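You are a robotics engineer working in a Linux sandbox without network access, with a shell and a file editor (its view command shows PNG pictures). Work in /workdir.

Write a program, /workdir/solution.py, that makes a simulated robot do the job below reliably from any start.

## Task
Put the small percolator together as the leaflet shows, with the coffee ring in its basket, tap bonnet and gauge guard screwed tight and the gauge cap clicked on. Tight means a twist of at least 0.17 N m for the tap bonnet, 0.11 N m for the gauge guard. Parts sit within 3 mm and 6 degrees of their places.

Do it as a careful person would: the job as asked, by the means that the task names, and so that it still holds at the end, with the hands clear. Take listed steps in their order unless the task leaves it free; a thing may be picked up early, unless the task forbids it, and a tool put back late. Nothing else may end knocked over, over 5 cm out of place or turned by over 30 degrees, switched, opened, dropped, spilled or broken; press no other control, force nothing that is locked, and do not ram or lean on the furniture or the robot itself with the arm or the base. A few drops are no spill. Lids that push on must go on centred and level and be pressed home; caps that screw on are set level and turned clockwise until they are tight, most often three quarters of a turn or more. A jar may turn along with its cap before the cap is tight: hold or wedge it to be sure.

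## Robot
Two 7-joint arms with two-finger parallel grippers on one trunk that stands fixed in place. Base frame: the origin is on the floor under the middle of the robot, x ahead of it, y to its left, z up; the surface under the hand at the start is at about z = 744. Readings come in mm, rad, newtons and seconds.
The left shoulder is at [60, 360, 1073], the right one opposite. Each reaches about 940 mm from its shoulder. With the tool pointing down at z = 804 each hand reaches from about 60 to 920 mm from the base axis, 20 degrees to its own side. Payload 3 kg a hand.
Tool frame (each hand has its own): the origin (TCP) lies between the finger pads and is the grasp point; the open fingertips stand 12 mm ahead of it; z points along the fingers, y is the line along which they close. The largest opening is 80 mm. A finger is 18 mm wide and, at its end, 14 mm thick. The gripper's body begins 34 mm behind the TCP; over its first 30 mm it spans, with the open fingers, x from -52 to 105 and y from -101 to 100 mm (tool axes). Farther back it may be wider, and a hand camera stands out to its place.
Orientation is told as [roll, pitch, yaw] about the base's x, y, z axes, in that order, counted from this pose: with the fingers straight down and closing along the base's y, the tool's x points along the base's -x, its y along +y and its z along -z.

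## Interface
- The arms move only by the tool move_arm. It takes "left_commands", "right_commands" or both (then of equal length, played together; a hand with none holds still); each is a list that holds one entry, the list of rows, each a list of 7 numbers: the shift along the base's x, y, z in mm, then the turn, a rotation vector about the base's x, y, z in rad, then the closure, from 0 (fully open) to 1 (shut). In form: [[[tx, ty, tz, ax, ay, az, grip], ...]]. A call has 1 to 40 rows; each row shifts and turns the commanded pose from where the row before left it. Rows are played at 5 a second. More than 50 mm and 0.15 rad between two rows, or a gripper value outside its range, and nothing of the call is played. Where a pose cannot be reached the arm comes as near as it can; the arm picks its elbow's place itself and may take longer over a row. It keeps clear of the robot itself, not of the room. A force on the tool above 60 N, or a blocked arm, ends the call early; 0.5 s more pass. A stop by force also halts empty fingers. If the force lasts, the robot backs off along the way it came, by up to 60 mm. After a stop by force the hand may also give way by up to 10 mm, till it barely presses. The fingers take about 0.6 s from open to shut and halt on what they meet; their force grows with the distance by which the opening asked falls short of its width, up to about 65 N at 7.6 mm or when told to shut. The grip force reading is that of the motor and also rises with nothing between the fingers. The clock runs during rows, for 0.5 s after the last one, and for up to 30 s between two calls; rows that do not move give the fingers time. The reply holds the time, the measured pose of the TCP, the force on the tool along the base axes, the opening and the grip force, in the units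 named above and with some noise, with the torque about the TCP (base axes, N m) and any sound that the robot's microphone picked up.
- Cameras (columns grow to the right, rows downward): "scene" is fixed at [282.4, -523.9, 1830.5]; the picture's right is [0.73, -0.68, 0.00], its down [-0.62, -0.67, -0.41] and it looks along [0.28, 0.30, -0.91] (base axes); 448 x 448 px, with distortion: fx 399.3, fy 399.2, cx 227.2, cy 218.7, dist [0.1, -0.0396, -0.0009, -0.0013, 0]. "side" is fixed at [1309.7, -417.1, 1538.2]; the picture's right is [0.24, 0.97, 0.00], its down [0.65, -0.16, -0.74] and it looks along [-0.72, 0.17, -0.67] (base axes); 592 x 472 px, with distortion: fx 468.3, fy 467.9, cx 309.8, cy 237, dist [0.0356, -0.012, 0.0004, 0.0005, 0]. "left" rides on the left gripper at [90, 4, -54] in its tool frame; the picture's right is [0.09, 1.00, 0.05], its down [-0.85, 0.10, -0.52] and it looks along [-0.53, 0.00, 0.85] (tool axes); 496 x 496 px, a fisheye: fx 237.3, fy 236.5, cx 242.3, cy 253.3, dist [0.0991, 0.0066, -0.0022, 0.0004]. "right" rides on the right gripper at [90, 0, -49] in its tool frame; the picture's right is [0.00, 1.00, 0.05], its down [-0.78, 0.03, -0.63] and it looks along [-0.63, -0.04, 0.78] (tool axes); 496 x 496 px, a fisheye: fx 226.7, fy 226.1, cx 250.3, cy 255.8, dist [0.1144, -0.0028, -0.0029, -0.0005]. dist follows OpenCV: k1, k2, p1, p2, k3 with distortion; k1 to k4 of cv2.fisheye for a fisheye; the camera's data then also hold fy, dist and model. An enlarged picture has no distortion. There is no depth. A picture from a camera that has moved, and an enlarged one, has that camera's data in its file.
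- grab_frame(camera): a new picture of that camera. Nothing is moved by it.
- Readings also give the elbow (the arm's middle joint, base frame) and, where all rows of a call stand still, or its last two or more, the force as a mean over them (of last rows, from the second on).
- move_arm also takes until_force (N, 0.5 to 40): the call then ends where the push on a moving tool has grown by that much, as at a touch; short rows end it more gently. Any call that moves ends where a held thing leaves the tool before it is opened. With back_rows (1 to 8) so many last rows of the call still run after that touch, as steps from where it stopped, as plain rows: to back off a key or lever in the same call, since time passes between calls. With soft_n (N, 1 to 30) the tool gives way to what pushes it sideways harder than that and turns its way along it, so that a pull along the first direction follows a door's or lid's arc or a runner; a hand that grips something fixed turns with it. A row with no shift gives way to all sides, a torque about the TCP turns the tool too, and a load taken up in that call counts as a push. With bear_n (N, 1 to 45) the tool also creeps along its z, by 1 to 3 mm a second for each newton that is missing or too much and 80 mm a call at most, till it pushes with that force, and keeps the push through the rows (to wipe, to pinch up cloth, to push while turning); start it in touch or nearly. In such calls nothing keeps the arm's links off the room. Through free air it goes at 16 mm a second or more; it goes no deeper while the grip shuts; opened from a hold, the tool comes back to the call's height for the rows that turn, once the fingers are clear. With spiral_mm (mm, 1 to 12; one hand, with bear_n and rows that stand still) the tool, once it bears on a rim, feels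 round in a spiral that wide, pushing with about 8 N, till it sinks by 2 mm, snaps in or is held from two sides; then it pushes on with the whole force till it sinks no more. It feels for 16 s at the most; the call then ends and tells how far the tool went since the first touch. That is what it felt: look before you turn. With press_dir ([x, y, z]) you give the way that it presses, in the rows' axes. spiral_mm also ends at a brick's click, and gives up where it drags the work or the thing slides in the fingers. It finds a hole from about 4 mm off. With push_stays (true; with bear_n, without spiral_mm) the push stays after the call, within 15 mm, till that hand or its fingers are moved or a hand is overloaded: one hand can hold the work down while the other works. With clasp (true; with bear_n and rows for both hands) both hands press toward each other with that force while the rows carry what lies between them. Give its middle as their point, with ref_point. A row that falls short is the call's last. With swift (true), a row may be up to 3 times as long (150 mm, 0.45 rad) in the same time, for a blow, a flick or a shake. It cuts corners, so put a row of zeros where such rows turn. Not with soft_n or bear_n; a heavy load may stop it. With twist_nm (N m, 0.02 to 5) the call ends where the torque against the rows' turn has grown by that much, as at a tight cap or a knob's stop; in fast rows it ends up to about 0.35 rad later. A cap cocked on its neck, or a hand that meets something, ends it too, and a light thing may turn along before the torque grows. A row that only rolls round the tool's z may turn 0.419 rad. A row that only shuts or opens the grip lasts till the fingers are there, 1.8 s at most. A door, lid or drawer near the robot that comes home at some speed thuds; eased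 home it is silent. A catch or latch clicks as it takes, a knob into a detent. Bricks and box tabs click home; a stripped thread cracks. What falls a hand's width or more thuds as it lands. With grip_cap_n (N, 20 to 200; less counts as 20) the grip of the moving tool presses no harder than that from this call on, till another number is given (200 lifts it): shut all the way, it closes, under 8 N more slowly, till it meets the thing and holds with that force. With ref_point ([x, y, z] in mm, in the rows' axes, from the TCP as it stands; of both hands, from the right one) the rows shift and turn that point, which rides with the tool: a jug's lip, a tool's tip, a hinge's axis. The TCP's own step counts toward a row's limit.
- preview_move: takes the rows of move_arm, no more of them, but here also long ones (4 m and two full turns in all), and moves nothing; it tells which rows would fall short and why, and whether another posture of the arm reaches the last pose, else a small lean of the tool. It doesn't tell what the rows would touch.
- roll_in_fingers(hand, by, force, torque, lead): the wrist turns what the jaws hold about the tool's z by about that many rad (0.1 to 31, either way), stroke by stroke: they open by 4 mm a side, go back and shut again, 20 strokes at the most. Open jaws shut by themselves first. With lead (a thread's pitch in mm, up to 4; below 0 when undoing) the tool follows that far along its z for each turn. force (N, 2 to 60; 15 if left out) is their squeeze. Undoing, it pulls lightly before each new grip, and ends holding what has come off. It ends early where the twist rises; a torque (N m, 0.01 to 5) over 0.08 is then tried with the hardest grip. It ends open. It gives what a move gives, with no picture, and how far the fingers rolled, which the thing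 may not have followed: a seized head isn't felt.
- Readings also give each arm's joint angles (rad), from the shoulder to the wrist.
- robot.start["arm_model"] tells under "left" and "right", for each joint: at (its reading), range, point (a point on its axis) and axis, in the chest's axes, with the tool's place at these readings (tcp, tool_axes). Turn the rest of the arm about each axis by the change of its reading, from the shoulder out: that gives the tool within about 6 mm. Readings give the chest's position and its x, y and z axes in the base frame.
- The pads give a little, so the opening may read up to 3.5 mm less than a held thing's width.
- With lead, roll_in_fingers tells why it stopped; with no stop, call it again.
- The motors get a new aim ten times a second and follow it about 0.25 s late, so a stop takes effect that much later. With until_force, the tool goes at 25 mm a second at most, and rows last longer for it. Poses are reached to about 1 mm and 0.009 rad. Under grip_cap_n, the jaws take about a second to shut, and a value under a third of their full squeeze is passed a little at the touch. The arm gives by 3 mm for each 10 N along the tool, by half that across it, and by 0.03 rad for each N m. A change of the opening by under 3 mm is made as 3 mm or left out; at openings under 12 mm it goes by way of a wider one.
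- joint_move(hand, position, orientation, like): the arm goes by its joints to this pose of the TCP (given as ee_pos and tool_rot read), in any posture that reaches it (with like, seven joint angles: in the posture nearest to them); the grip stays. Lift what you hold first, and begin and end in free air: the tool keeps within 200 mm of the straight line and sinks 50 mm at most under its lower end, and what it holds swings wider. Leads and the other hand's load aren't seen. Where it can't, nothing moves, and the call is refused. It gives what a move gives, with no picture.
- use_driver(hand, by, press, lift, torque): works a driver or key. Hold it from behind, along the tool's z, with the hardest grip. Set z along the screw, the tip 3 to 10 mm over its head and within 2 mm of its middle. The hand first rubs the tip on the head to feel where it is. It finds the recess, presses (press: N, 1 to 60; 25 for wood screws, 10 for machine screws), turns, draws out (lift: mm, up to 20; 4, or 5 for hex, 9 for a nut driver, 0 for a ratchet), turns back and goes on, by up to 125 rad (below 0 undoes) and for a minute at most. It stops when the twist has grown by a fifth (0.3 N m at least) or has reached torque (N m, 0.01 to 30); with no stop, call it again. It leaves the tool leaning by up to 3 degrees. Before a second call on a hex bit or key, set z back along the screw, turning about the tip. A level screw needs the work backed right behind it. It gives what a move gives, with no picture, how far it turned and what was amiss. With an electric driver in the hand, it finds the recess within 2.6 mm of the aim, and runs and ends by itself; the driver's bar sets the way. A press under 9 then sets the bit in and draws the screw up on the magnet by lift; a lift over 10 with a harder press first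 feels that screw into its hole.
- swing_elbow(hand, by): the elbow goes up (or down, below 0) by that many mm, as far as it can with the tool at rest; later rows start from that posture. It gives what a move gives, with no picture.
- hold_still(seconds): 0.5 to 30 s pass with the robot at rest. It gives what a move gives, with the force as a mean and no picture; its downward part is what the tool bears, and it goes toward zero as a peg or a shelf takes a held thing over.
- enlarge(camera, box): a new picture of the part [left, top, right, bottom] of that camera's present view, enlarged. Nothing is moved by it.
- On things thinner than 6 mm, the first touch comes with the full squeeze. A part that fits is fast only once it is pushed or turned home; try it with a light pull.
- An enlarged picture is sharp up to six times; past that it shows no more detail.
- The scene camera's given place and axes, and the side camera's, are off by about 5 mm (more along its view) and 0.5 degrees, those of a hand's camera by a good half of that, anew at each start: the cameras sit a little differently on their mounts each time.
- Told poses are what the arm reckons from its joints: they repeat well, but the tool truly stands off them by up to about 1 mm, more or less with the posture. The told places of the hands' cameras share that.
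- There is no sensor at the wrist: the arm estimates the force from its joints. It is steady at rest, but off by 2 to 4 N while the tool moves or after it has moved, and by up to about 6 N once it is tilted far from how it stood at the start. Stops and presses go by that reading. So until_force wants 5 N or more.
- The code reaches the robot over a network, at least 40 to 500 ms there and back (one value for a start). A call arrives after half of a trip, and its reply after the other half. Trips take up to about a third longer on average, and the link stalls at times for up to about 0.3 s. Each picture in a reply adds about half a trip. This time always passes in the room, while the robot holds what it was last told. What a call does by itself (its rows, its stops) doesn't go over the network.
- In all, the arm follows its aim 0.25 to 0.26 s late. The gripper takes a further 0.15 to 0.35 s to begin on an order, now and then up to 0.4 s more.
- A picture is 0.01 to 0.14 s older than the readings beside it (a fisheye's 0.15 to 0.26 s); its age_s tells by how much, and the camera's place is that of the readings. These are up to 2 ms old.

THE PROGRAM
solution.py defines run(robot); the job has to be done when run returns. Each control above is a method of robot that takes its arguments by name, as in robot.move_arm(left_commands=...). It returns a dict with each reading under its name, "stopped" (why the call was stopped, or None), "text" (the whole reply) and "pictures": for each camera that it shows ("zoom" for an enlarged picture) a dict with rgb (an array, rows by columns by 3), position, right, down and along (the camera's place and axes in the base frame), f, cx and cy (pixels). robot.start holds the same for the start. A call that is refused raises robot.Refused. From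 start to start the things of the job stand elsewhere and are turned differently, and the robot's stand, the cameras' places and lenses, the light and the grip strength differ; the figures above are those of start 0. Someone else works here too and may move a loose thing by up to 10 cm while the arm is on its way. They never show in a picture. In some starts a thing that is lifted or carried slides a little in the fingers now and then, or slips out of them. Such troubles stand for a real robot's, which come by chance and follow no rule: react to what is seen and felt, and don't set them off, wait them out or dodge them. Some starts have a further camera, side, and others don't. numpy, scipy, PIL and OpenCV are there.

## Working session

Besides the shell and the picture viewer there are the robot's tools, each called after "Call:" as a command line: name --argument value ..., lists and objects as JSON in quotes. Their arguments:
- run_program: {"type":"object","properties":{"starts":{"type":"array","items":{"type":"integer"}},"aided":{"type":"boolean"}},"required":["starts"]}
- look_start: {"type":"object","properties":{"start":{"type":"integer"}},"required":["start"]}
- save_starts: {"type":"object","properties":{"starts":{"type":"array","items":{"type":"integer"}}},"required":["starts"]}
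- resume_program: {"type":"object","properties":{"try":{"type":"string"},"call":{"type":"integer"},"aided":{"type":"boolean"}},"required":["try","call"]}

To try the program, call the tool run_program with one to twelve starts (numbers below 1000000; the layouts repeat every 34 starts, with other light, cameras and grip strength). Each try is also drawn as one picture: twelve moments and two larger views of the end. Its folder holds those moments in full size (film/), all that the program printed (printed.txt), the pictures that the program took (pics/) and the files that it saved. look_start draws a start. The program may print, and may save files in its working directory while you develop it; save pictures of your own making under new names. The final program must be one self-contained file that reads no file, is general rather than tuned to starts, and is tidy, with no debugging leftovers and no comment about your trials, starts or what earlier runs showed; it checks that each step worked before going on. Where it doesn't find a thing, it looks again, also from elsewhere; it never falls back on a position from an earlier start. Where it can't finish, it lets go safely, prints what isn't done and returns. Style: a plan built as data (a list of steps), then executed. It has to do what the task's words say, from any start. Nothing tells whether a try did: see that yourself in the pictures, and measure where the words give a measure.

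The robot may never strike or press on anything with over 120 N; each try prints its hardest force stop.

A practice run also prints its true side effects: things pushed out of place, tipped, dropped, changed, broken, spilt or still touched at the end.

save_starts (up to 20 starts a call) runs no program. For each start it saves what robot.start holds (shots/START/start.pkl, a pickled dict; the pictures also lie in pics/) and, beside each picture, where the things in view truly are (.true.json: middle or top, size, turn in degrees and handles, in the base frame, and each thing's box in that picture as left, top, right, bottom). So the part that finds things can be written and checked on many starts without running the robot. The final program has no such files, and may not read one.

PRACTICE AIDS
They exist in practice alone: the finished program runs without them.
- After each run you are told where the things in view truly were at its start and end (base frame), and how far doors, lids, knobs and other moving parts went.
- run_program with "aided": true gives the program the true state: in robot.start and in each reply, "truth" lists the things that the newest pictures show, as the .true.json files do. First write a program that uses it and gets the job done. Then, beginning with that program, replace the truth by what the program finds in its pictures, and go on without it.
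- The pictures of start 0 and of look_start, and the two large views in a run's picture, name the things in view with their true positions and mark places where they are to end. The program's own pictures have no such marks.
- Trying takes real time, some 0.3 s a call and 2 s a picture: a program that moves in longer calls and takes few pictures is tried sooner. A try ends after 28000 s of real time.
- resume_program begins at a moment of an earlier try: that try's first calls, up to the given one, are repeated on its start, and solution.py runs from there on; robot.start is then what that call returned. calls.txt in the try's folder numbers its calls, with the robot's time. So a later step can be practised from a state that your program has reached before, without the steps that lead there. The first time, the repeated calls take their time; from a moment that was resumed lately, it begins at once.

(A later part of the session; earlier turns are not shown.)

```bash
cd /workdir && cat dev/c_parts.py && cat dev/f_arm.py
```

```text
@dataclass(frozen=True)
class Part:
    """How a part is handled. Heights are those of its foot over the pot's foot."""
    name: str
    tray: int            # the tray at which it is sought first
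    width: float         # its width between the fingers
    bite: float          # how far over its foot the fingertips hold it
    seat: np.ndarray     # its axis in the pot's frame
    onto: str            # the thing on which it is centred
    entry: float         # where it meets that thing
    inside: float        # once it is this low, it has found its way in
    home: float          # where it ends
    drop: float = 2.0    # how far over its home it may be let go where the hand has no room
    thread: float = 0.0  # how far it sinks as it is screwed on
    push: bool = False   # it has to be pressed home
    click: bool = False  # and clicks then
    soft: bool = False   # it is of rubber: the fingers press it flat, and it slides home when twisted
    tippy: bool = False  # it lies on its side as readily as it stands
    aside: float = 0.0   # how far off its axis it is held
    play: float = 16.0   # by how much the fingers open wider to take it

    @property
    def shape(self):
        return SHAPES[self.name]

    @property
    def rest(self):
        return self.home + self.thread


PARTS = {part.name: part for part in (
    Part("pump stem", 0, 10, 135, AXIS, POT, 72, 64.5, 62, drop=10),
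    Part("stem spring", 0, 17.7, 3, AXIS, "pump stem", 211.7, 200, 133, drop=62),
    Part("basket", 0, 18, 36, AXIS, "pump stem", 211.7, 185, 149.5, drop=30),
    Part("coffee ring", 1, 36, 5, AXIS, "basket", 211.7, 223, 152, drop=68, aside=33.5, play=12),
    Part("spreader plate", 0, 27, 6, AXIS, "basket", 211.7, 195, 192),
    Part("lid", 1, 32.6, 31, AXIS, POT, 223.2, 222.2, 217.5, push=True),
    Part("seat cup", 0, 8, 28, TAP, POT, 97.4, 95, 74, push=True, soft=True),
    Part("tap spring", 0, 14.8, 2.5, TAP, "seat cup", 111.8, 107, 90, drop=13),
    Part("bonnet", 0, 34.5, 11, TAP, POT, 111.8, 95.3, 89, thread=4.4, tippy=True),
    Part("gauge guard", 1, 21.7, 105, GAUGE, POT, 88.3, 87.9, 82.5, thread=4.5),
    Part("sight tube", 1, 13, 118, GAUGE, "gauge guard", 207.1, 110, 90.5, drop=12),
    Part("gauge cap", 1, 29.5, 7, GAUGE, "gauge guard", 217.1, 210.5, 201, push=True, click=True))}


# ---------------------------------------------------------------- the hands

GRIP, LIGHT_GRIP, TOUCH = 25, 20, 6.5  # N
GIVE = 0.58  # the arm gives by so many mm for each N


class Arm:
    def __init__(self, robot, side):
        self.robot, self.side, self.reply = robot, side, robot.start
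        self.chain, self.aim, self.settled = Chain(robot.start, side), self.pose, True
        self.closure, self.clicked = 1 - min(self.gap, WIDEST) / WIDEST, False

    def reading(self, name):
        return np.array(self.reply[f"{self.side}_{name}"], float)

    @property
    def pose(self):
        axes = Rotation.from_euler("xyz", self.reading("tool_rot")).as_matrix() @ TOOL_DOWN
        return Pose(self.reading("ee_pos"), axes)

    @property
    def stance(self):
        return stance_of(self.aim)

    @property
    def joints(self):
        return self.reading("joint angles")[None]

    @property
    def gap(self):
        return float(self.reading("finger_gap"))

    def offset(self, stance):
        """How far the hand is from being right over or under this stance, turns counted in."""
        return norm((stance.p - self.aim.p)[:2]) + 100 * norm((stance.pose.R - self.aim.R).ravel())

    def ask(self, control, **arguments):
        try:
            reply = getattr(self.robot, control)(**arguments)
        except self.robot.Refused as refusal:
            raise Trouble(f"{control} was refused: {refusal}") from None
        self.clicked |= bool(re.search("heard:.*(snap|click)", reply["text"]))
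        return reply

    def act(self, control, **arguments):
        self.reply, self.settled = self.ask(control, **arguments), False
        D.acted(self, control, arguments)  #D

    def play(self, poses, **options):
        """Goes through the poses, a row each; tells why it stopped early, or None."""
        for first in range(0, len(poses), 40):
            chunk = poses[first:first + 40]
            rows = [[*map(float, b.p - a.p), *map(float, rotvec(b.R @ a.R.T)), self.closure]
                    for a, b in zip([self.aim] + chunk, chunk)]
            self.act("move_arm", **{f"{self.side}_commands": [rows]}, **options)
            now, moved = self.pose, norm(chunk[-1].p - self.aim.p) > 5
            miss, free = norm(now.p - chunk[-1].p), moved and norm(self.reading("ft_force")) < TOUCH
            # Rows add up, so the aim is drawn to where the hand comes to rest in free air.
            self.aim = now if self.reply["stopped"] or miss > 15 else between(chunk[-1], now, free * np.clip(miss / 4, 0.35, 1))
            if self.reply["stopped"]:
                return self.reply["stopped"]
        return None

    def go(self, goal, step=35, **options):
        return self.play(line(self.aim, goal, step), **options)

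    def shift(self, shift, step=35, **options):
        return self.go(self.aim.shifted(shift), step, **options)

    def follow(self, stances):
        """Travels along a route, and raises the elbow whenever it has sunk aside."""
        poses = [self.aim]
        for stance in stances:
            poses += line(poses[-1], stance.pose, 42)
        poses = poses[1:]
        while poses:
            if len(poses) > 4 and abs(self.joints[0, 2]) > 0.3:
                self.act("swing_elbow", hand=self.side, by=150)
            q, count = self.joints, 0
            while count < len(poses) and (count < 4 or abs(q[0, 2]) < 0.55):
                q, _ = self.chain.solve(poses[count].p[None], poses[count].R[None], q, 3)
                count += 1
            stop = self.play(poses[:count])
            if stop or norm(self.pose.p - poses[count - 1].p) > 10:
                raise Trouble(f"the {self.side} arm was held up on its way ({stop})")
            poses = poses[count:]

    def bear(self, force):
        """Presses straight down with this force."""
        self.play([self.aim] * 9, bear_n=min(force, 45), press_dir=[0, 0, -1], grip_cap_n=max(GRIP, 1.4 * force))
        if not self.reply["stopped"]:
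            self.aim = self.aim.shifted((self.pose.p[2] - GIVE * self.reading("ft_force")[2] - self.aim.p[2]) * UP)
            if force > 45:
                self.shift(GIVE * (45 - force) * UP, 1)

    def open(self, gap):
        self.closure = 1 - min(gap, WIDEST) / WIDEST
        self.play([self.aim])

    def shut(self, force, then=()):
        self.closure = 1.0
        self.play([self.aim, *then], grip_cap_n=force)


class Hand(Arm):
    """An arm with its camera, and the part that it holds with that part's pose in the tool's frame."""

    def __init__(self, robot, side):
        super().__init__(robot, side)
        self.lens = View(robot.start["pictures"][side])
        self.bracket, self.mount = self.pose.inverse() @ self.lens.camera, ORIGIN
        self.part = self.held = self.first_view = None

    def shoot(self, control, name, **arguments):
        if not self.settled:
            time.sleep(0.25)  # a picture is that much older than its readings
            self.settled = True
        view = View(self.ask(control, camera=self.side, **arguments)["pictures"][name], self.mount)
        view.tool = view.camera @ (self.bracket @ self.mount).inverse()
        view.covers = [(hand_shape(round(self.gap)), view.tool)]
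        D.shot(self, view)  #D
        return view

    def frame(self):
        return self.shoot("grab_frame", self.side)

    def zoom(self, points, margin=8):
        """An enlarged view of these points and so many mm around them."""
        points = (self.pose @ self.bracket @ self.mount).into(points)
        pixels = self.lens.project(self.lens.camera.out(points))
        margin *= self.lens.focal[0] / norm(points.mean(0))
        middle = (pixels.min(0) + pixels.max(0)) / 2
        half = np.maximum(pixels.max(0) - middle + margin, 30)
        low, high = (middle - half).clip(10, self.lens.size - 70), (middle + half).clip(70, self.lens.size - 10)
        return self.shoot("enlarge", "zoom", box=[int(edge) for edge in (*low, *high)])

    def calibrate(self):
        if self.gap < WIDEST - 1:
            self.open(WIDEST)
        corners = vec(*[(x, y, z) for x in (-12, 14) for y, z in ((36, 16), (58, 16), (40, -34), (72, -34))])
        views = [self.zoom(self.pose.out(corners * (1, sign, 1)), 0) for sign in (1, -1)]
        for view in views:
            view.covers = []
        mount, match = find_mount(views, views[0].tool, round(self.gap))
        D.log("mount", self.side, match, mount.p, np.degrees(rotvec(mount.R)))  #D
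        if match > SEEN:
            self.mount = self.mount @ mount
        return match > SEEN

    def past_part(self, view):
        """The view with the held part blocking it."""
        view = copy(view)
        view.covers = view.covers + [(self.part.shape, view.tool @ self.held)]
        return view

    def refit(self, things, slide, view=None):
        """Finds anew how the held part lies in the fingers; it may have slid by so much along its axis."""
        part = self.part
        if not max(EMPTY, part.width - 7) < self.gap < part.width + 3:
            raise Trouble(f"the {part.name} is not between the fingers")
        view = view or self.zoom((self.pose @ self.held).out(part.shape.cloud))
        tool, pose, spin = view.tool, view.tool @ self.held, 0.1 * (part.shape.spins > 1)
        about = pose @ upright(pose.into(tool.p)[2] * UP, heading(tool.R[:, 1] @ pose.R) - pi / 2)
        shape = part.shape
        if part.soft:
            pose, shapes = Pose(pose.p, about.R), [shape.squeezed(share) for share in span(0.48, 0.88, 0.04)]
            shape = max(shapes, key=lambda one: Fitting(one, pose, [view], (0.4, 0.6, 0.3, 0.01, 0.01, 0), things, about).solve(1).match)
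        fit = Fitting(shape, pose, [view], (1.2, 0.6, slide, 0.012, 0.03, spin), things, about).solve(3)
        if fit.sight < 0.3:
            return
        if fit.match < SURE:
            slid = best_of(Fitting(shape, pose, [view], (5, 1.5, 6, 0.08, 0.25, 4 * spin), things, about).solve(reach)
                           for reach in (6, 0.5 * shape.size))
            fit = slid if slid.match > fit.match + 0.04 else fit
        D.fit("held", part.name, fit, pose, tool)  #D
        if fit.match < FAINT:
            raise Trouble(f"the {part.name} is not seen in the fingers")
        self.held = tool.inverse() @ fit.pose
```

```bash
cd /workdir && cat dev/g_scene.py dev/h_planner.py dev/i_scout.py
```

```text
# ---------------------------------------------------------------- what stands where

TABLE = 740.0  # the table's rough height, till it is measured
SHOVE = 120.0  # how far someone else may have moved a part


class Scene:
    """The poses of the things as last seen, the parts that sit in the pot, and where missing ones last were."""

    def __init__(self, table):
        self.table, self.poses, self.seated, self.last = table, {}, [], {}

    def loose(self):
        return {name: pose for name, pose in self.poses.items() if name in PARTS and name not in self.seated}

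    def cloud(self, name):
        return self.poses[name].out(SHAPES[name].cloud)

    def forget(self, name):
        self.last[name] = self.poses.pop(name).p

    def things(self, *without):
        return [(SHAPES[name], pose) for name, pose in self.poses.items() if name not in without]

    def relief(self, *without):
        return Relief(self.table, [pose.out(shape.cloud) for shape, pose in self.things(*without)])

    def note(self, name, pose):
        """Parts that sit in the pot go with it."""
        for part in self.seated if name == POT else ():
            self.poses[part] = pose @ self.poses[POT].inverse() @ self.poses[part]
        self.poses[name] = pose

    def seat(self, part, height):
        return self.poses[POT] @ Pose(part.seat + height * UP)

    def at_seat(self, part, pose):
        return norm(self.seat(part, 0).into(pose.p)[:2]) < 12 and pose.p[2] > self.table + 50

    def depth(self, part, pose=None):
        """The height of a part's foot in the pot, if it is at its seat."""
        pose = pose or self.poses[part.name]
        return pose.p[2] - self.poses[POT].p[2] if self.at_seat(part, pose) else np.inf

    def off_trays(self, points):
        """How far each point lies outside the nearest tray."""
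        return np.min([np.full(len(points), np.inf)] + [np.abs(self.poses[name].into(points)[:, :2]).max(1) - 138
                                                        for name in TRAYS if name in self.poses], 0)

    def ground(self, middle, radius, step):
        """Points on the table and the trays' floors."""
        points = lattice(*[span(-radius, radius, step)] * 2, [0])
        points = points[norm(points) <= radius] + vec(*middle[:2], self.table)
        return points + np.multiply.outer(self.off_trays(points) < 0, TRAY_FLOOR * UP)

    def free_spots(self, part):
        """The roomiest spots on the trays and between them, at some distance from each other."""
        ends = [self.poses[name].p for name in TRAYS]
        points = self.ground(np.mean(ends, 0), 650, 12)
        off, between = self.off_trays(points), cKDTree(along(*ends, 10)).query(points)[0] < 110
        points = points[(off < -part.shape.radius - 20) | (off > part.shape.radius + 15) & between]
        others = np.concatenate([pose.out(shape.cloud[::5]) for shape, pose in self.things(part.name)])
        others = others[others[:, 2] > self.table + TRAY_FLOOR + 3]
        tall = others[others[:, 2] > self.table + 35]
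        room = np.minimum(cKDTree(others[:, :2]).query(points[:, :2])[0] - part.shape.radius,
                          cKDTree(tall[:, :2]).query(points[:, :2])[0] / 3)
        spots, least = [], 0.4 * room.max()
        while len(spots) < 8 and room.max() >= least:
            spots.append(points[room.argmax()])
            room[norm(points - spots[-1]) < 70] = -np.inf
        return np.array(spots)

    def fit(self, name, guess, views, reach, spin=False):
        """Fits a thing that rests on the table or a tray."""
        shape = SHAPES[name]
        if guess.lean > 0.3:
            doubt, turns = (reach, reach, 1.5, 0.08, 0.08, 0.15), 1
        else:
            swing = 0.3 if shape.spins > 1 else reach / 150 * (len(shape.pieces) > 1)
            doubt, turns = (reach, reach, 0.8, 0, 0, swing), shape.spins if spin else 1
        return best_of(Fitting(shape, guess @ upright(AXIS, 2 * pi * k / turns), views, doubt, self.things(name)).solve(reach)
                       for k in range(turns))

    def refine(self, name, views, reach, least=SEEN):
        """Notes a better pose for a known thing if these views show it; tells whether they do."""
        fit = self.fit(name, self.poses[name], views, reach, spin=True)
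        D.fit("refine", name, fit, self.poses[name])  #D
        if fit.match > least:
            self.note(name, fit.pose)
        return fit.match > least

    def level(self, views, near):
        """Fits the pot near one of these poses and takes the table's height from it; tells if its turn is sure."""
        body = best_of(Fitting(POT_BODY, pose, views, (8, 8, 8, 0, 0, 0)).solve(10) for pose in near)
        turns = [upright(AXIS, yaw) for yaw in span(0, 2 * pi, 0.04)]
        turned = max((Fitting(POT_FITTINGS, guess, views, (2, 2, 2, 0, 0, 0.04)).solve(4)
                      for guess in scan(POT_FITTINGS, body.pose.p[None], turns, views, 2, 6)),
                     key=lambda fit: (fit.match - 0.12) * fit.count)
        fit = Fitting(SHAPES[POT], turned.pose, views, (3, 3, 3, 0, 0, 0.02)).solve(3)
        D.fit("level %.2f %d" % (turned.match, turned.count), POT, fit, fit.pose, None, TAP)  #D
        if fit.match > 0.15:
            self.table, self.poses[POT] = fit.pose.p[2], fit.pose
            for name in {*TRAYS, "leaflet"} & set(self.poses):
                self.poses[name] = self.poses[name].shifted((self.table - self.poses[name].p[2]) * UP)
        return turned.match > FAINT and turned.count > 300

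    def sketch(self, views):
        """Roughly finds the pot, the trays at its sides and the leaflet behind; tells whether all are known."""
        self.level(views, scan(POT_BODY, self.ground(vec(650, -100), 520, 8), [ORIGIN], views, 7, 3))
        for name, beside, way in ((TRAYS[0], POT, (-50, 300)), (TRAYS[1], POT, (-80, -300)), ("leaflet", TRAYS[0], (260, 0))):
            if beside in self.poses:
                guesses = self.guesses(name, views, self.poses[beside].p[:2] + way, 280, STANDING, 4)
                fit = best_of((self.fit(name, guess, views, 13) for guess in guesses), 1)
                D.fit("sketch", name, fit, fit.pose)  #D
                if fit.likeness(1) > 0.22:
                    self.note(name, fit.pose)
        return {POT, *TRAYS, "leaflet"} <= set(self.poses)

    def turn_trays(self):
        """A tray's outline is the same four ways round; the part in its first holder tells which it is."""
        for tray, part in zip(TRAYS, ("pump stem", "gauge guard")):
            holder = SHAPES[tray].pieces[-2].at.p
            self.poses[tray] = min((self.poses[tray] @ upright(AXIS, k * pi / 2) for k in range(4)),
                                   key=lambda pose: norm(pose.out(holder) - self.poses[part].p))

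    def guesses(self, name, views, middle, radius, rests, count):
        """Where in this circle the thing may be, by these views."""
        shape = SHAPES[name]
        step = 0.75 * np.sqrt(shape.size)
        places = self.ground(middle, radius, step)
        if shape.size > 100:
            places[:, 2] = self.table
        poses = []
        for lean, roll in np.radians(rests):
            axes = turn(vec(0, lean, 0)) @ turn(roll * UP)
            foot = -axes @ shape.middle * (1, 1, 0) - (shape.cloud @ axes[2]).min() * UP if lean else AXIS
            yaws = np.arange(0, 2 * pi, 1.6 * step / shape.size) if lean else shape.yaws
            poses += [upright(AXIS, yaw) @ Pose(foot, axes) for yaw in yaws]
        if shape.size < 100:
            places = places[self.relief(name, *TRAYS).lack(places[:, None], 6, 0) < 0.5]
            places = places[views[0].shows(places + poses[0].out(shape.middle), self.things(name, *TRAYS))]
        return scan(shape, places, poses, views, 0.6 * step, count)


# ---------------------------------------------------------------- choosing hands and stances

@dataclass(frozen=True)
class Move:
    hand: "Hand"
    take: Stance
    put: Stance
    held: Pose    # the part in the tool's frame
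    direct: bool  # to the part's seat, and not to a spot from which it is taken anew

    @cached_property
    def cost(self):
        detour = min(3, self.hand.offset(self.take) / 8) + norm(self.take.p - self.hand.aim.p) / 800
        return self.take.cost + self.put.cost + 0.15 * abs(self.take.yaw - self.put.yaw) + detour

    @property
    def end(self):
        return self.put.pose @ self.held


class Planner:
    def __init__(self, hands, scene):
        self.hands, self.scene = hands, scene

    def room(self, part):
        """The relief without the part and what lies within it on its seat."""
        within = [name for name in self.scene.seated if PARTS[name].seat is part.seat
                  and (part.seat is not AXIS or name == part.onto) and not part.aside]
        return self.scene.relief(part.name, *within)

    def grips(self, hand, part, pose, relief, angles, rise, offset=0.0):
        """The stances in which the part lies between the pads, `offset` off their middle."""
        R, (yaw, _, tilt) = attitude(angles), angles.T
        height = part.bite + 8.5 * np.cos(tilt) + 8.85 * np.abs(np.sin(tilt))
        if fallen(pose):
            height[:] = min(part.bite + 8, part.shape.height - 3)
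        p = pose.p + height[:, None] * pose.axis + part.aside * R[..., 1] - PAD * R[..., 2] + offset * level(yaw)
        fingers = finger_points(part.width, part.width + part.play)
        return rate(hand.chain, relief, p, angles, fingers, rise, self.scene.table + CLEAR)

    def takes(self, hand, part, pose, relief, rolls):
        if fallen(pose):
            return self.grips(hand, part, pose, relief, lattice(heading(pose.axis) + vec(0, pi), rolls, TILTS), 8)
        rise, offsets = (part.shape.height - part.bite - 5.5, (0, -4.5, 4.5)) if part.shape.size < 15 else (3, (0,))
        return [replace(take, cost=take.cost + abs(offset) / 2) for offset in offsets for roll in rolls
                for take in self.grips(hand, part, pose, relief, lattice(FINE_YAWS if roll else YAWS, [roll], TILTS), rise, offset)]

    def puts(self, hand, part, held, relief):
        """The stances in which the held part is on its seat."""
        roll, tilt = righting(held)
        if not -rad(80) < tilt < rad(55):
            return []
        angles = lattice(YAWS, [roll], [tilt])
        p = self.scene.seat(part, part.rest).p - apply(attitude(angles), held.p)
        top = p[:, 2] + (RIM if part.seat is AXIS else part.entry) + 25 - part.rest
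        return rate(hand.chain, relief, p, angles, finger_points(part.width, part.width + RELEASE), part.drop, top)

    def leeway(self, hand):
        """How far to either side the hand can turn the part that it holds on its seat."""
        turns = {round(wrap(put.yaw - hand.stance.yaw) / YAWS[1])
                 for put in self.puts(hand, hand.part, hand.held, self.room(hand.part))}
        return YAWS[1] * next((vec(low, low + 2) for low in (-1, 0, -2) if {low, low + 1, low + 2} <= turns), vec(-0.4, 0.4))

    def rests(self, hand, part, held, relief, spots):
        """The stances in which the held part stands on one of the spots, or else lies on it, or else touches it."""
        roll, tilt = righting(held)
        for lean in [0] + [sign * rad(lean) for lean, _ in part.shape.lying[:1] for sign in (1, -1)] + [-tilt]:
            angles = np.tile(lattice(YAWS, [roll], [wrap(tilt + lean)]), (len(spots), 1))
            R = attitude(angles)
            p = np.repeat(spots, len(YAWS), 0) - apply(R, held.out(part.shape.middle)) * (1, 1, 0)
            p -= (held.out(part.shape.cloud) @ R[0, 2]).min() * UP
            fingers = finger_points(part.width, part.width + part.play)
            stances = rate(hand.chain, relief, p, angles, fingers, 12 if lean == -tilt else 3, p[:, 2] + 80)
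            if stances:
                return stances
        return []

    def fits(self, hand, stance):
        """Whether the hand, with what it holds, can take this stance."""
        load = load_of(hand.part, hand.held)
        return bool(rate(hand.chain, self.scene.relief(), stance.p[None], stance.angles[None], load, 0, stance.p[2]))

    def options(self, part, pose, direct, rolls=(0.0,)):
        """Moves that take the part from this pose: the best for each way to end, best first."""
        relief, room, moves, tries = self.scene.relief(part.name), self.room(part), [], {}
        spots = None if direct else self.scene.free_spots(part)
        for hand in self.hands:
            groups = {}
            for take in self.takes(hand, part, pose, room if self.scene.at_seat(part, pose) else relief, rolls):
                held = take.pose.inverse() @ pose
                groups.setdefault((*np.rint(20 * held.axis), *np.rint(held.p / 3)), []).append((take, held))
            for group in groups.values():
                held = group[0][1]
                puts = self.puts(hand, part, held, room) if direct else self.rests(hand, part, held, relief, spots)
                moves += [Move(hand, take, put, held, direct) for take, held in group[:5] for put in puts]
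        for move in sorted(moves, key=lambda move: move.cost):
            end = move.end
            kind = (*np.rint(end.out(part.shape.middle)[:2] / 50), *np.rint(1.2 * end.axis), direct and move.take.tilt)
            if tries.setdefault(kind, 0) < 6:
                over = move.put.shifted((self.scene.seat(part, part.entry + HOVER).p[2] - end.p[2] if direct else 30) * UP)
                way = route(move.hand.chain, relief, move.take.shifted(30 * UP), over, load_of(part, move.held))
                tries[kind] += 6 if way else 1
                yield from [move] if way else []

    def move(self, part):
        """The best move to the part's seat, or to a spot from which that is much easier."""
        pose = self.scene.poses[part.name]
        for rolls in ([0], [-7, 7], [-14, 14], [-20, 20]):
            rolls = np.radians(rolls)
            plans = [(move.cost, move) for move in islice(self.options(part, pose, True), int(rolls[0] == 0))]
            if not plans or plans[0][0] > 15:
                plans += [(move.cost + onward.cost + 4, move)
                          for move in islice(self.options(part, pose, False, rolls), 20 if fallen(pose) else 6)
                          for onward in islice(self.options(part, move.end, True), 1)]
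            if plans:
                return min(plans, key=lambda plan: plan[0])[1]
        raise Trouble(f"neither hand can bring the {part.name} to its place")

    def sweep(self, part):
        """The hand, its first stance and the angle for the longest stroke that screws the part on."""
        pose, room, step, sweeps = self.scene.seat(part, part.home), self.room(part), FINE_YAWS[1], []
        for hand in self.hands:
            for tilt in TILTS[np.abs(TILTS) < rad(31)]:
                run = []
                stances = self.grips(hand, part, pose, room, lattice(FINE_YAWS, [0], [tilt]), 0.5)
                for stance in sorted(stances, key=lambda stance: stance.yaw):
                    run = (run[-24:] if run and stance.yaw - run[-1].yaw < 1.5 * step else []) + [stance]
                    worth = len(run) - 1.5 * np.mean([one.cost for one in run]) - norm(hand.aim.p - stance.p) / 150
                    sweeps += [(worth, hand, stance, stance.yaw - run[0].yaw)] if len(run) > 3 else []
        if not sweeps:
            raise Trouble(f"no hand has room to turn the {part.name}")
        return max(sweeps, key=lambda sweep: sweep[0])[1:]

    def lookout(self, point, height, tried=()):
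        """A hand and a stance at this height from which it sees the point, away from the eyes tried."""
        relief, choices = self.scene.relief(), []
        grid = lattice(YAWS, [0], np.radians([0, -15]), np.radians([0, 15, 28, 40]))
        angles, slant = grid[:, :3], UP - np.tan(grid[:, 3:]) * level(grid[:, 0])
        for hand in self.hands:
            bracket = attitude(angles) @ hand.bracket.p
            p = point + (self.scene.table + height + bracket[:, 2:] - point[2]) * slant - bracket
            for stance in rate(hand.chain, relief, p, angles, finger_points(0, WIDEST), 0, p[:, 2]):
                eye = stance.pose.out(hand.bracket.p)
                cost = (stance.cost + 2.5 * norm((eye - point)[:2]) / (eye - point)[2] + norm(stance.p - hand.aim.p) / 300
                        + 0.5 * abs(stance.yaw - hand.chain.unwrap(hand.aim.p, hand.stance.yaw))
                        + 6 * sum(max(0, 1 - norm((eye - other)[:2]) / 220) for other in tried))
                choices.append((cost, hand, stance))
        if not choices:
            raise Trouble("no hand can look there")
        return min(choices, key=lambda choice: choice[0])[1:]


# ---------------------------------------------------------------- getting about and looking

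class Scout:
    """Moves the hands about and keeps the scene up to date."""

    def __init__(self, robot):
        self.robot, self.scene = robot, Scene(TABLE)
        self.hands = [Hand(robot, side) for side in ("left", "right")]
        self.planner = Planner(self.hands, self.scene)

    def berth(self, hand):
        """Where a hand waits out of the way."""
        bearing = 0.85 * np.sign(hand.chain.shoulder[1])
        return Stance(vec(*(hand.chain.shoulder + 400 * level(bearing))[:2], self.scene.table + HIGH), bearing)

    def way(self, hand, start, goal):
        load = load_of(hand.part, hand.held) if hand.part else finger_points(hand.gap, hand.gap)
        return route(hand.chain, self.scene.relief(), start, goal, load)

    def travel(self, hand, goal):
        way = [goal] if hand.offset(goal) < 10 else self.way(hand, hand.stance, goal)
        if not way:
            via = replace(self.berth(hand), yaw=0.0).shifted(vec(150, -hand.chain.shoulder[1], 0))
            legs = self.way(hand, hand.stance, via), self.way(hand, via, goal)
            if not all(legs):
                raise Trouble(f"the {hand.side} hand has no free way")
            way = legs[0] + legs[1]
        other = self.hands[hand is self.hands[0]]
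        if min((stance.p[1] - other.aim.p[1]) * np.sign(hand.chain.shoulder[1]) for stance in way) < 430:
            self.park(other)
        D.log("  travel", hand.side, goal.p, np.degrees(goal.angles).round())  #D
        hand.follow(way)

    def park(self, hand):
        if hand.offset(self.berth(hand)) > 30:
            way = self.way(hand, hand.stance, self.berth(hand))
            if not way:
                raise Trouble(f"the {hand.side} hand has no free way")
            hand.follow(way)

    def visit(self, point, height, tried):
        """Takes a hand to where it sees the point from a new side."""
        hand, stance = self.planner.lookout(vec(*point[:2], self.scene.table), height, tried)
        self.travel(hand, stance)
        tried.append(hand.pose.out(hand.bracket.p))
        return hand

    def survey(self):
        """Finds the pot, the trays, the leaflet and all parts."""
        scene, tried = self.scene, []
        for hand in self.hands:
            calibrated = hand.calibrate()
            if hand.aim.p[2] < TABLE + HIGH or not calibrated:
                hand.shift(max(TABLE + HIGH - hand.aim.p[2], 30) * UP)
            calibrated or hand.calibrate()
        views = [hand.frame() for hand in self.hands]
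        views += [View(picture) for name, picture in self.robot.start["pictures"].items() if name in ("scene", "side")]
        for point in ((600, 200), (600, -400), (750, -100), None):
            if scene.sketch(views):
                break
            if not point:
                raise Trouble("the pot, the trays and the leaflet were not all found")
            views.append(self.visit(point, HIGH, tried).frame())
        D.scene(scene)  #D
        pot = [hand.zoom(scene.cloud(POT), 20) for hand in self.hands]
        scene.level(pot, [scene.poses[POT]])
        for index, tray in enumerate(TRAYS):
            hand = self.visit(scene.poses[tray].p, HIGH, [])
            pot.append(hand.zoom(scene.cloud(POT)))
            sure = scene.level(pot, [scene.poses[POT]])
            frame = hand.frame()
            for name in (tray, "leaflet"):
                scene.refine(name, [frame], 10)
            self.search(hand, [name for name in PARTS if PARTS[name].tray == index], scene.poses[tray].p, 300, frame)
            tried.append(frame.eye)
        while not sure:
            if len(pot) > 6:
                raise Trouble("the pot's tap and gauge were not found")
            pot.append(self.visit(scene.poses[POT].p, HIGH + 30, [view.eye for view in pot]).zoom(scene.cloud(POT), 20))
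            sure = scene.level(pot[-2:], [scene.poses[POT]])
        for name in PARTS:
            if name not in scene.poses and not self.find(name, scene.poses[TRAYS[PARTS[name].tray]].p, 300, tried):
                raise Trouble(f"the {name} was not found")
        scene.turn_trays()
        D.scene(scene)  #D

    def examine(self, hand, name, pose, reach=4):
        view = hand.zoom(pose.out(SHAPES[name].cloud), reach + 6)
        fit = self.scene.fit(name, pose, [view], reach, spin=True)
        D.fit("examine", name, fit, pose)  #D
        return fit

    def spot(self, hand, name, areas):
        """Seeks a part in these (view, middle, radius), and notes it if an enlarged view bears it out."""
        scene, best, pose = self.scene, SEEN, None
        unlikely = 0.0 if PARTS[name].tippy or name in scene.last else 0.12
        for rests, handicap in ((STANDING, 0.0), (SHAPES[name].lying, unlikely)):
            if rests and best < SURE:
                fits = [scene.fit(name, guess, [view], 5) for view, middle, radius in areas
                        for guess in scene.guesses(name, [view], middle, radius, rests, 5 if len(areas) == 1 else 2)]
                for fit in sorted(fits, key=lambda fit: -fit.likeness(0.75))[:3]:
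                    if fit.likeness(0.75) > 0.15 and fit.sight > 0.4 and best < SURE:
                        fit = self.examine(hand, name, fit.pose)
                        if fit.likeness(0.35) - handicap > best and fit.sight > 0.4:
                            best, pose = fit.likeness(0.35) - handicap, fit.pose
        if pose:
            scene.note(name, pose)

    def search(self, hand, names, middle, radius, frame=None):
        """Seeks these parts in a circle from where the hand is: first all of it at once, then piece by piece."""
        middle, names = vec(*middle[:2], self.scene.table), sorted(names, key=lambda name: -SHAPES[name].size)
        pieces = [(middle + 0.7 * radius * way, 0.5 * radius) for way in [AXIS, *level(np.arange(6) * pi / 3)]]
        for circles in [[(middle, radius)]] + [pieces] * (radius > 200):
            names = [name for name in names if name not in self.scene.poses]
            areas = [(frame or hand.frame() if size > 200 else hand.zoom(at + circle(size, 20), 20), at, size)
                     for at, size in circles if names]
            for name in names:
                self.spot(hand, name, areas)

    def find(self, name, near, radius, tried=()):
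        """Seeks a part from one place after another, first around the given point."""
        tried, scene = list(tried), self.scene
        around = sorted((scene.poses[thing].p for thing in (POT, *TRAYS)), key=lambda point: norm(point - near))
        D.log("FIND", name, near, radius)  #D
        for middle, size, height in ([(near, radius, CLEAR + 50), (near, 300, HIGH), (near, radius, CLEAR + 50)]
                                     + [(point, 350, HIGH) for point in around]):
            missing = [other for other in PARTS if other not in scene.poses]
            self.search(self.visit(middle, height, tried), missing, middle, size)
            if name in scene.poses:
                return True
        return False

    def review(self, hand, point, sought):
        """Checks what stands around a point and seeks, once, what is gone; tells whether all was in its place."""
        frame, scene = hand.frame(), self.scene
        before = {name: pose for name, pose in scene.loose().items() if name not in sought}
        for tray in TRAYS:
            if norm((scene.poses[tray].p - point)[:2]) < 260:
                scene.refine(tray, [frame], 3)
        for name, pose in before.items():
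            fit = scene.fit(name, pose, [frame], 3) if norm((pose.p - point)[:2]) < 260 else best_of([])
            if fit.sight > 0.6 and (fit.likeness(0.75) < SEEN or norm(fit.pose.p - pose.p) > 4):
                D.fit("suspect", name, fit, pose)  #D
                fit = self.examine(hand, name, pose)
                if fit.match > SEEN:
                    scene.note(name, fit.pose)
                elif fit.match < FAINT and fit.sight > 0.5:
                    scene.forget(name)
                    sought.add(name)
        for name, pose in before.items():
            self.search(hand, [name], pose.p, SHOVE)
        for name, pose in before.items():
            name in scene.poses or self.find(name, pose.p, SHOVE, [frame.eye])
        return (norm(hand.pose.p - frame.tool.p) < 2
                and all(name in scene.poses and norm(scene.poses[name].p - pose.p) < 6 for name, pose in before.items()))
```

```bash
cd /workdir && cat dev/e_plan.py dev/c_things.py dev/z_debug.py; cat mk.sh sm.sh lg.sh
```

```text
# ---------------------------------------------------------------- planning

WIDEST = 80.0
EMPTY = 1.5     # shut fingers that are nearer to each other hold nothing
PAD = 3.5       # the pads' middle lies this far ahead of the TCP
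RELEASE = 8.0   # the fingers open by this much to let go
HOVER = 8.0     # a part is lined up this far over what it goes onto
CLEAR = 185.0   # this far over the table the hand clears all loose parts
HIGH = 335.0    # and this far it clears everything
HAND = np.concatenate([
    box_points((-21, -101, -60), (21, 101, -34), 14), box_points((-29, -101, -105), (29, 101, -70), 18),
    box_points((-52, -17, -82), (-30, 17, -44), 13), box_points((30, -26, -92), (107, 26, -46), 15),
    (46 * level(span(0, 2 * pi, 0.3)) + span(-230, -110, 20)[:, None, None] * UP).reshape(-1, 3),
    box_points((-25, -88, -160), (25, 88, -125), 25)])
YAWS, FINE_YAWS = np.arange(24) * pi / 12, np.arange(72) * pi / 36
TILTS = np.radians([-54, -48, -42, -36, -29, -22, -15, -8, 0, 8, 15, 22, 28])


def finger_points(inner, outer):
    """The room that both fingers take at openings between inner and outer."""
    one = np.concatenate([
        box_points((-9, inner / 2 + 3, -5), (9, outer / 2 + 14, 12), 4.5),
        box_points((-10, inner / 2 + 12, -34), (10, outer / 2 + 25, -16), 7)])
    return np.r_[one, one * vec(1, -1, 1)]


class Relief:
    """How high things stand over the table, as a map."""

    CELL, CORNER, SIZE = 2.0, vec(-100, -1000), (700, 1000)

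    def __init__(self, table, clouds):
        points = np.concatenate([np.zeros((1, 3)), *clouds])
        self.maps = {0: np.full(self.SIZE, table, np.float32)}
        np.maximum.at(self.maps[0], self.cells(points), points[:, 2].astype(np.float32))

    def cells(self, points):
        index = np.rint((points[..., :2] - self.CORNER) / self.CELL).astype(int)
        return index[..., 0].clip(0, self.SIZE[0] - 1), index[..., 1].clip(0, self.SIZE[1] - 1)

    def lack(self, points, aside, above):
        """By how much each set of points must rise to keep these distances."""
        if aside not in self.maps:
            size = 2 * ceil(aside / self.CELL) + 1
            disc = cv2.getStructuringElement(cv2.MORPH_ELLIPSE, (size, size))
            self.maps[aside] = cv2.dilate(self.maps[0], disc)
        return np.max(self.maps[aside][self.cells(points)] + above - points[..., 2], -1)


@dataclass(frozen=True)
class Stance:
    """A pose of one hand, and how awkward it is."""
    p: np.ndarray
    yaw: float
    roll: float = 0.0
    tilt: float = 0.0
    cost: float = 0.0

    @property
    def angles(self):
        return vec(self.yaw, self.roll, self.tilt)

    @cached_property
    def pose(self):
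        return Pose(self.p, attitude(self.angles))

    def shifted(self, shift):
        return replace(self, p=self.p + shift)

    def distance(self, other):
        return norm(self.p - other.p) + 100 * norm(wrap(self.angles - other.angles))


def stance_of(pose):
    return Stance(pose.p, *Rotation.from_matrix(pose.R @ TOOL_DOWN).as_euler("ZXY") * (1, 1, -1))


def righting(held):
    """The hand's roll and tilt at which a part held like this is upright."""
    x, y, z = held.axis
    return np.arcsin(y), atan2(-x, -z)


def load_of(part, held):
    return np.r_[finger_points(part.width, part.width), held.out(part.shape.cloud[::7])]


def carried(points, p, R):
    return p[:, None] + points @ R.transpose(0, 2, 1)


def rate(chain, relief, p, angles, fingers, rise, top):
    """The stances that can be had at most `rise` above p and left upward to `top`, best first."""
    R = attitude(angles)
    hand, tips = carried(HAND, p, R), carried(fingers, p, R)
    lack = np.maximum(relief.lack(hand, 5, 3.5), relief.lack(tips, 2, 1.2)).clip(0)
    keep = (lack <= rise) & (norm(p - chain.shoulder) < 1050)
    if not keep.any():
        return []
    cramped = ((relief.lack(hand, 14, 9) > lack).astype(float) + (relief.lack(hand, 9, 5) > lack)
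               + 1.5 * (relief.lack(tips, 5, 0) > lack + 3))[keep]
    p, angles, lack = (p + lack[:, None] * UP)[keep], angles[keep], lack[keep]
    angles[:, 0] = chain.unwrap(p, angles[:, 0])
    q, slack = chain.posture(p, angles)
    high = np.c_[p[:, :2], np.maximum(p[:, 2] + 30, np.broadcast_to(top, keep.shape)[keep])]
    slack = np.minimum(slack, chain.posture(high, angles)[1] + 0.04)
    arm = chain.underside(q)
    fine = (slack > 0.08) & (relief.lack(arm, 14, 5) <= 0)
    across = (0.3 - p[:, 1] / chain.shoulder[1]).clip(0)
    cost = (cramped + (relief.lack(arm, 30, 30) > 0) + (norm(angles[:, 1:] * (2, 1)) / rad(20)) ** 2
            + 4 * lack / (rise + 2) + 2 * (1 - slack / 0.4).clip(0) ** 2
            + 0.03 * q[:, 6] ** 2 + 0.5 * q[:, 4] ** 2 + 2 * across ** 2)
    return [Stance(p[i], *angles[i], cost[i]) for i in np.argsort(cost) if fine[i]]


def arch(heights):
    """The lowest profile without dips that lies over all these heights."""
    n = np.arange(len(heights))
    i, j, k = n[:, None, None], n[None, :, None], n[None, None, :]
    chord = heights[i] + (heights[j] - heights[i]) * (k - i) / np.maximum(j - i, 1)
    return np.where((i <= k) & (k <= j), chord, -np.inf).max((0, 1))


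def route(chain, relief, start, goal, load):
    """Stances that lead up from start, over everything and down to goal, or None."""
    first, last = (replace(end, yaw=chain.unwrap(end.p, end.yaw)).angles for end in (start, goal))
    count = 2 + int(max(norm(goal.p - start.p) / 32, norm(last - first) / 0.12))
    share, angles = np.linspace(0, 1, count), np.linspace(first, last, count)
    R, points = attitude(angles), np.r_[HAND, load]
    for margin, pull in ((26, 0), (26, 70), (26, -70), (14, 0), (14, 70), (14, 140), (9, 40)):
        p = np.linspace(start.p, goal.p, count)
        p -= (pull * np.sin(pi * share))[:, None] * level(heading(p - chain.shoulder))
        lack = np.maximum(relief.lack(carried(points, p, R), margin, margin), 0)
        p[:, 2] += np.maximum.reduce([np.r_[0, lack[:-1]], lack, np.r_[lack[1:], 0]])
        for _ in range(3):
            p[:, 2] = arch(p[:, 2])
            q, slack = chain.posture(p, angles)
            lack = relief.lack(chain.underside(q), margin, margin).clip(0)
            p[:, 2] += 1.5 * lack
            if slack.min() < 0.02 or not lack.any():
                break
        if slack.min() >= 0.02 and not lack.any():
            return [Stance(place, *turned) for place, turned in zip(p, angles)] + [goal]
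    return None


def pipe(toward, height, radius, length):
    """A pipe that leaves the pot's wall."""
    axes = turn(heading(toward) * UP) @ turn(vec(0, pi / 2, 0))
    return Lathe([(0, 0), (radius, 0), (radius, length), (0, length)], Pose(84 * unit(toward) + height * UP, axes))


def circle(radius, height):
    return spun(vec(radius, height), np.arange(8) * pi / 4)


def spring(radius, height, wire, colour):
    coil = Coil(radius, height, wire)
    return Shape(coil, spots=[(colour, coil.core[48::3])], lying=FLAT, spins=6)


def holder(x, y, inner, top):
    return Blank([(inner, TRAY_FLOOR), (inner + 3.2, TRAY_FLOOR), (inner + 3.2, top), (inner, top)], Pose(vec(x, y, 0)))


def tray(*holders):
    pieces = [Block((-135, -135, 0), (135, 135, TRAY_FLOOR - 0.1))]
    for side in np.arange(4) * pi / 2:
        pieces += [Lines([((139, -122, 10.5), (139, 122, 10.5))], 5, upright(AXIS, side)),
                   Block((134, -127, 0), (138.5, 127, 10.4), upright(AXIS, side)),
                   Block((184, -12, 0), (190, 12, 10.4), upright(AXIS, side + pi / 4))]
    square = circle(1, 0) @ turn(pi / 8 * UP) / cos(pi / 8)
    return Shape(*pieces, *holders, spots=[("blue", 126 * square + TRAY_FLOOR * UP), ("warm", 156 * square)],
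                 yaws=span(-0.78, 0.78, 0.07), rough=0.6)


def leaflet():
    sheet = Pose(vec(0, 0, 1.5), turn(vec(0, rad(29), 0)))
    margins = [("grey", sheet.out(lattice([-1], [y], span(20, 280, 40)))) for y in (-190, 190)]
    return Shape(Block((-1, -210, 0), (1, 210, 297), sheet, "yz"), Block((4, -205, 10), (12, 205, 303), sheet),
                 spots=margins + [("warm", lattice([-25], span(-190, 190, 50), [0]))],
                 yaws=span(-0.8, 0.8, 0.06), rough=1.5)


TRAY_FLOOR, RIM = 4.0, 225.0
AXIS, TAP, GAUGE = vec(0, 0, 0), vec(130.7, 0, 0), 119 * level(rad(50))
STANDING, FLAT = [(0, 0)], [(90, 0)]
POT, TRAYS = "percolator", ("basket tray", "lid tray")
BODY = [(0, 5), (86.2, 5), (86.2, 55.6), (85.2, 55.7), (85.2, 223), (83, 223.2), (83, 58), (26, 58), (26, 72),
        (22.7, 72), (19.7, 65.5), (19.7, 61), (0, 61)]
FITTINGS = [
    Block((-25, 86, 188), (25, 112, 195), sharp="xy"), Block((-25, -112, 188), (25, -86, 195), sharp="xy"),
    Lathe([(0, 45.5), (5.7, 45.5), (7.4, 67.5), (12.8, 67.5), (12.8, 73.5), (0, 73.5)], Pose(TAP)),
    Lathe([(9.4, 73.5), (12.8, 73.5), (12.8, 97.4), (10.7, 97.4), (9.4, 96.1)], Pose(TAP)),
    Lathe([(0, 62.8), (11.8, 62.8), (11.8, 81), (7.45, 81), (7.45, 88.3), (0, 88.3)], Pose(GAUGE)),
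    pipe(TAP, 78, 6.9, 37), pipe(GAUGE, 69.5, 5.3, 28)]
POT_BODY, POT_FITTINGS = Shape(Lathe(BODY), rough=0.6), Shape(Blank(BODY), *FITTINGS)
SHAPES = {
    POT: Shape(Lathe(BODY), *FITTINGS, rough=0.3),
    "basket tray": tray(holder(90, -85, 20.4, 10.3), holder(-50, 100, 10.2, 10)),
    "lid tray": tray(holder(99.5, 99.5, 12.1, 24), holder(29.5, 99.5, 7.6, 24)),
    "leaflet": leaflet(),
    "pump stem": Shape(
        Lathe([(0, 0), (19.4, 0), (19.4, 1.3), (5, 7), (5, 68.6), (9, 68.6), (9, 71), (5, 71), (5, 148.3),
               (3.6, 149.7), (0, 149.7)]), lying=[(95, 0)]),
    "stem spring": spring(7.93, 15.8, 0.9, "grey"),
    "basket": Shape(
        Lathe([(5.4, 0), (66, 0), (66, 41.7), (63.2, 41.7), (63.2, 1.5), (9, 1.5), (9, 47.9), (5.4, 47.9)]), rough=0.3),
    "coffee ring": Shape(
        Lathe([(20, 2), (26, 0), (41, 0), (47, 2.5), (52.4, 8.5), (47.5, 15.3), (41, 18.3), (26, 18.3),
               (20.2, 16.2), (17, 13), (15.3, 9)]), rough=0.4),
    "spreader plate": Shape(
        Lathe([(9.8, 0), (68.2, 0), (68.2, 1.3), (13.5, 1.3), (13.5, 15.3), (9.8, 15.3)]), rough=0.3),
    "lid": Shape(
        Lathe([(0, 0), (81, 0), (81, 7.5), (87.8, 7.5), (87.8, 10.1), (8.5, 25), (8.5, 32.2), (16.3, 32.2),
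               (16.3, 44), (14, 46.5), (0, 46.5)]), rough=0.3),
    "seat cup": Shape(
        Lathe([(0, 0), (6, 0), (9, 3.7), (9, 15.8), (4, 15.8), (4, 36.8), (3.2, 37.8), (0, 37.8)]),
        spots=[("red", circle(7, 12))], lying=FLAT),
    "tap spring": spring(6.62, 13.8, 0.8, "gold"),
    "bonnet": Shape(
        Lathe([(0, 21), (13.5, 21), (13.5, 0), (17.6, 0), (17.6, 9), (17, 9), (17, 24.7), (13, 28.8), (0, 28.8)]),
        Block((-9.5, -3.7, 28.8), (9.5, 3.7, 54.8), sharp="xyz"),
        spots=[("red", circle(2, 47)), ("black", circle(13, 13))], lying=[(92, 0), (103, 90)], spins=5),
    "gauge guard": Shape(
        Lathe([(7.8, 0), (10.85, 0), (10.85, 124.6), (8.7, 124.6), (7.8, 123.6)]),
        spots=[("black", circle(8, 113))], lying=FLAT),
    "sight tube": Shape(
        Lathe([(0, 0), (6.5, 0), (6.5, 125.3), (5.7, 126.6), (0, 126.6)]), spots=[("grey", circle(3, 123))], lying=FLAT),
    "gauge cap": Shape(
        Lathe([(0, 18), (11, 18), (11, 0), (14.85, 0), (14.85, 8.1), (14.75, 8.1), (14.75, 19.7), (12, 23.8), (0, 23.8)]),
        spots=[("grey", circle(7, 22))], lying=FLAT),
}




import pickle, traceback
np.set_printoptions(suppress=True)
TRUE = {"pump stem": "pump stem", "stem spring": "stem spring", "basket": "coffee basket", "coffee ring": "coffee filter ring",
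        "spreader plate": "spreader plate", "lid": "percolator lid", "seat cup": "tap seat cup", "tap spring": "tap spring",
        "bonnet": "tap bonnet", "gauge guard": "gauge guard", "sight tube": "sight tube", "gauge cap": "gauge cap"}
def world_of(T):
    W = {}
    for n, m in TRUE.items():
        if m in T:
            t = T[m]
            R = turn(rad(t["yaw"]) * UP) @ turn(vec(0, rad(t["tilt"]) * (t["tilt"] > 25), 0))
            W[n] = Pose(vec(*t["centre"]) - R[:, 2] * t["size"][2] / 2, R)
    if "small percolator" in T:
        t = T["small percolator"]; a = rad(t["yaw"])
        W["percolator"] = upright((t["centre"][0] - 28.5 * sin(a), t["centre"][1] + 28.5 * cos(a), t["foot_top_z"][0]), a - pi / 2)
    for n in TRAYS:
        if n in T: W[n] = upright((*T[n]["centre"][:2], T[n]["foot_top_z"][0]), rad(T[n]["yaw"] + 90))
    return W
def flat(p): return None if p is None else (p.p, p.R)
class Debug:
    def __init__(s): s.lines, s.T, s.time, s.calls, s.views, s.fits, s.last, s.raw = [], {}, 0.0, 0, {}, [], None, {}
    def wrap(s, robot):
        class Proxy:
            start, Refused = robot.start, robot.Refused
            def __getattr__(_, name):
                def call(**k):
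                    r = getattr(robot, name)(**k); s.calls += 1; s.last = r
                    s.time = r.get("time", s.time)
                    if r.get("pictures"): s.T.update({t["name"]: t for t in r.get("truth") or []})
                    return r
                return call
        s.T.update({t["name"]: t for t in robot.start.get("truth") or []})
        return Proxy()
    def log(s, *a):
        line = "%4d %4.0f " % (s.calls, s.time) + " ".join(str(np.round(x, 2)) if isinstance(x, (np.ndarray, float)) else str(x) for x in a)
        with open("log.txt", "a") as f: f.write(" ".join(line.split("\n")) + "\n")
    def acted(s, arm, control, k):
        r = arm.reply; heard = [l for l in r["text"].split("\n") if l.startswith("heard")]
        if r["stopped"] or heard: s.log("   >", control, str(r["stopped"])[:300], *heard)
    def shot(s, hand, view):
        pic = list(s.last["pictures"].values())[0]; view.id = s.calls
        s.views[view.id] = ({k: v for k, v in pic.items() if k != "rgb"}, flat(hand.mount), round(hand.gap), flat(view.tool), s.last.get("truth"), len(s.views) + 1)
    def fit(s, tag, name, fit, guess, tool=None, at=None):
        W = world_of(s.T); at = SHAPES[name].height / 2 * UP if at is None else at
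        R = np.eye(3) if tool is None else turn(stance_of(tool).yaw * UP)
        err = "err %s" % np.round((fit.pose.out(at) - W[name].out(at)) @ R, 1) if name in W else ""
        s.log("   ", tag, name, "m %.2f s %.2f" % (fit.match, fit.sight), "d", np.round((fit.pose.out(at) - guess.out(at)) @ R, 1), "lean %.1f" % np.degrees(fit.pose.lean), err, "#%d" % len(s.fits))
        s.fits.append((tag, name, s.raw.get(id(fit), (None, None))[1], flat(fit.pose), fit.match)); s.raw.clear()
    def truly(s, part):
        W = world_of(s.T)
        if part.name in W and POT in W:
            t = s.T[TRUE[part.name]]; s.log("   TRUE", W[POT].into(W[part.name].p) - part.seat, "tilt", t["tilt"], "yaw", t["yaw"], "pot", W[POT].p, s.T["small percolator"]["yaw"])
    def scene(s, scene):
        W = world_of(s.T); s.log("SCENE table", scene.table, *["%s %s" % (n, np.round(p.p - W[n].p, 1) if n in W else np.round(p.p)) for n, p in scene.poses.items()])
D = Debug()
NAMES = {id(v): k for k, v in SHAPES.items()}
_solve = Fitting.solve
def solve(self, reach):
    fit = _solve(self, reach)
    D.raw[id(fit)] = fit, (flat(self.about @ self.within), [(getattr(v, "id", None), [(NAMES[id(a)], flat(b)) for a, b in v.covers[1:]]) for v in self.views], self.doubt,
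                      [(NAMES[id(a)], flat(b)) for a, b in self.things], flat(self.about), reach)
    return fit
Fitting.solve = solve
_run = run
def run(robot):
    try: _run(robot)
    except Exception: print(traceback.format_exc()[-900:]); D.log(traceback.format_exc())
    D.log("END"); pickle.dump((D.views, D.fits), open("debug.pkl", "wb"))
cd /workdir/dev
F="a_geom.py b_kin.py c_shapes.py c_things.py c_parts.py d_vision.py d_hand.py e_plan.py g_scene.py h_planner.py f_arm.py i_scout.py j_job.py"
if [ "$1" = final ]; then cat $F | grep -v '#D$' > ../solution.py; else cat $F z_debug.py "$@" > ../solution.py; fi
python -c "import ast;ast.parse(open('../solution.py').read())" && wc -l ../solution.py; python -m pyflakes ../solution.py 2>/dev/null | head
for d in "$@"; do echo "== $d"; grep "STEP\|TROUBLE\|BLOCK\|NOT\|FIND\|heard\|twisted\|limit\|Traceback" $d/log.txt | sed 's/  */ /g; s/STEP fit //; s/STEP //' | cut -c1-120 | awk '{$2=""; printf "%s |", $0} END {print ""}'; done
# usage: lg.sh run from to [grep -v pattern]
awk -v a=$2 -v b=$3 '$1>=a && $1<=b' runs/$1/log.txt | grep -v "${4:-XXXX}" | sed 's/  */ /g; s/the force on the tool changed.*/touch/; s/\[ /[/g; s/ \]/]/g' | cut -c1-150
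```

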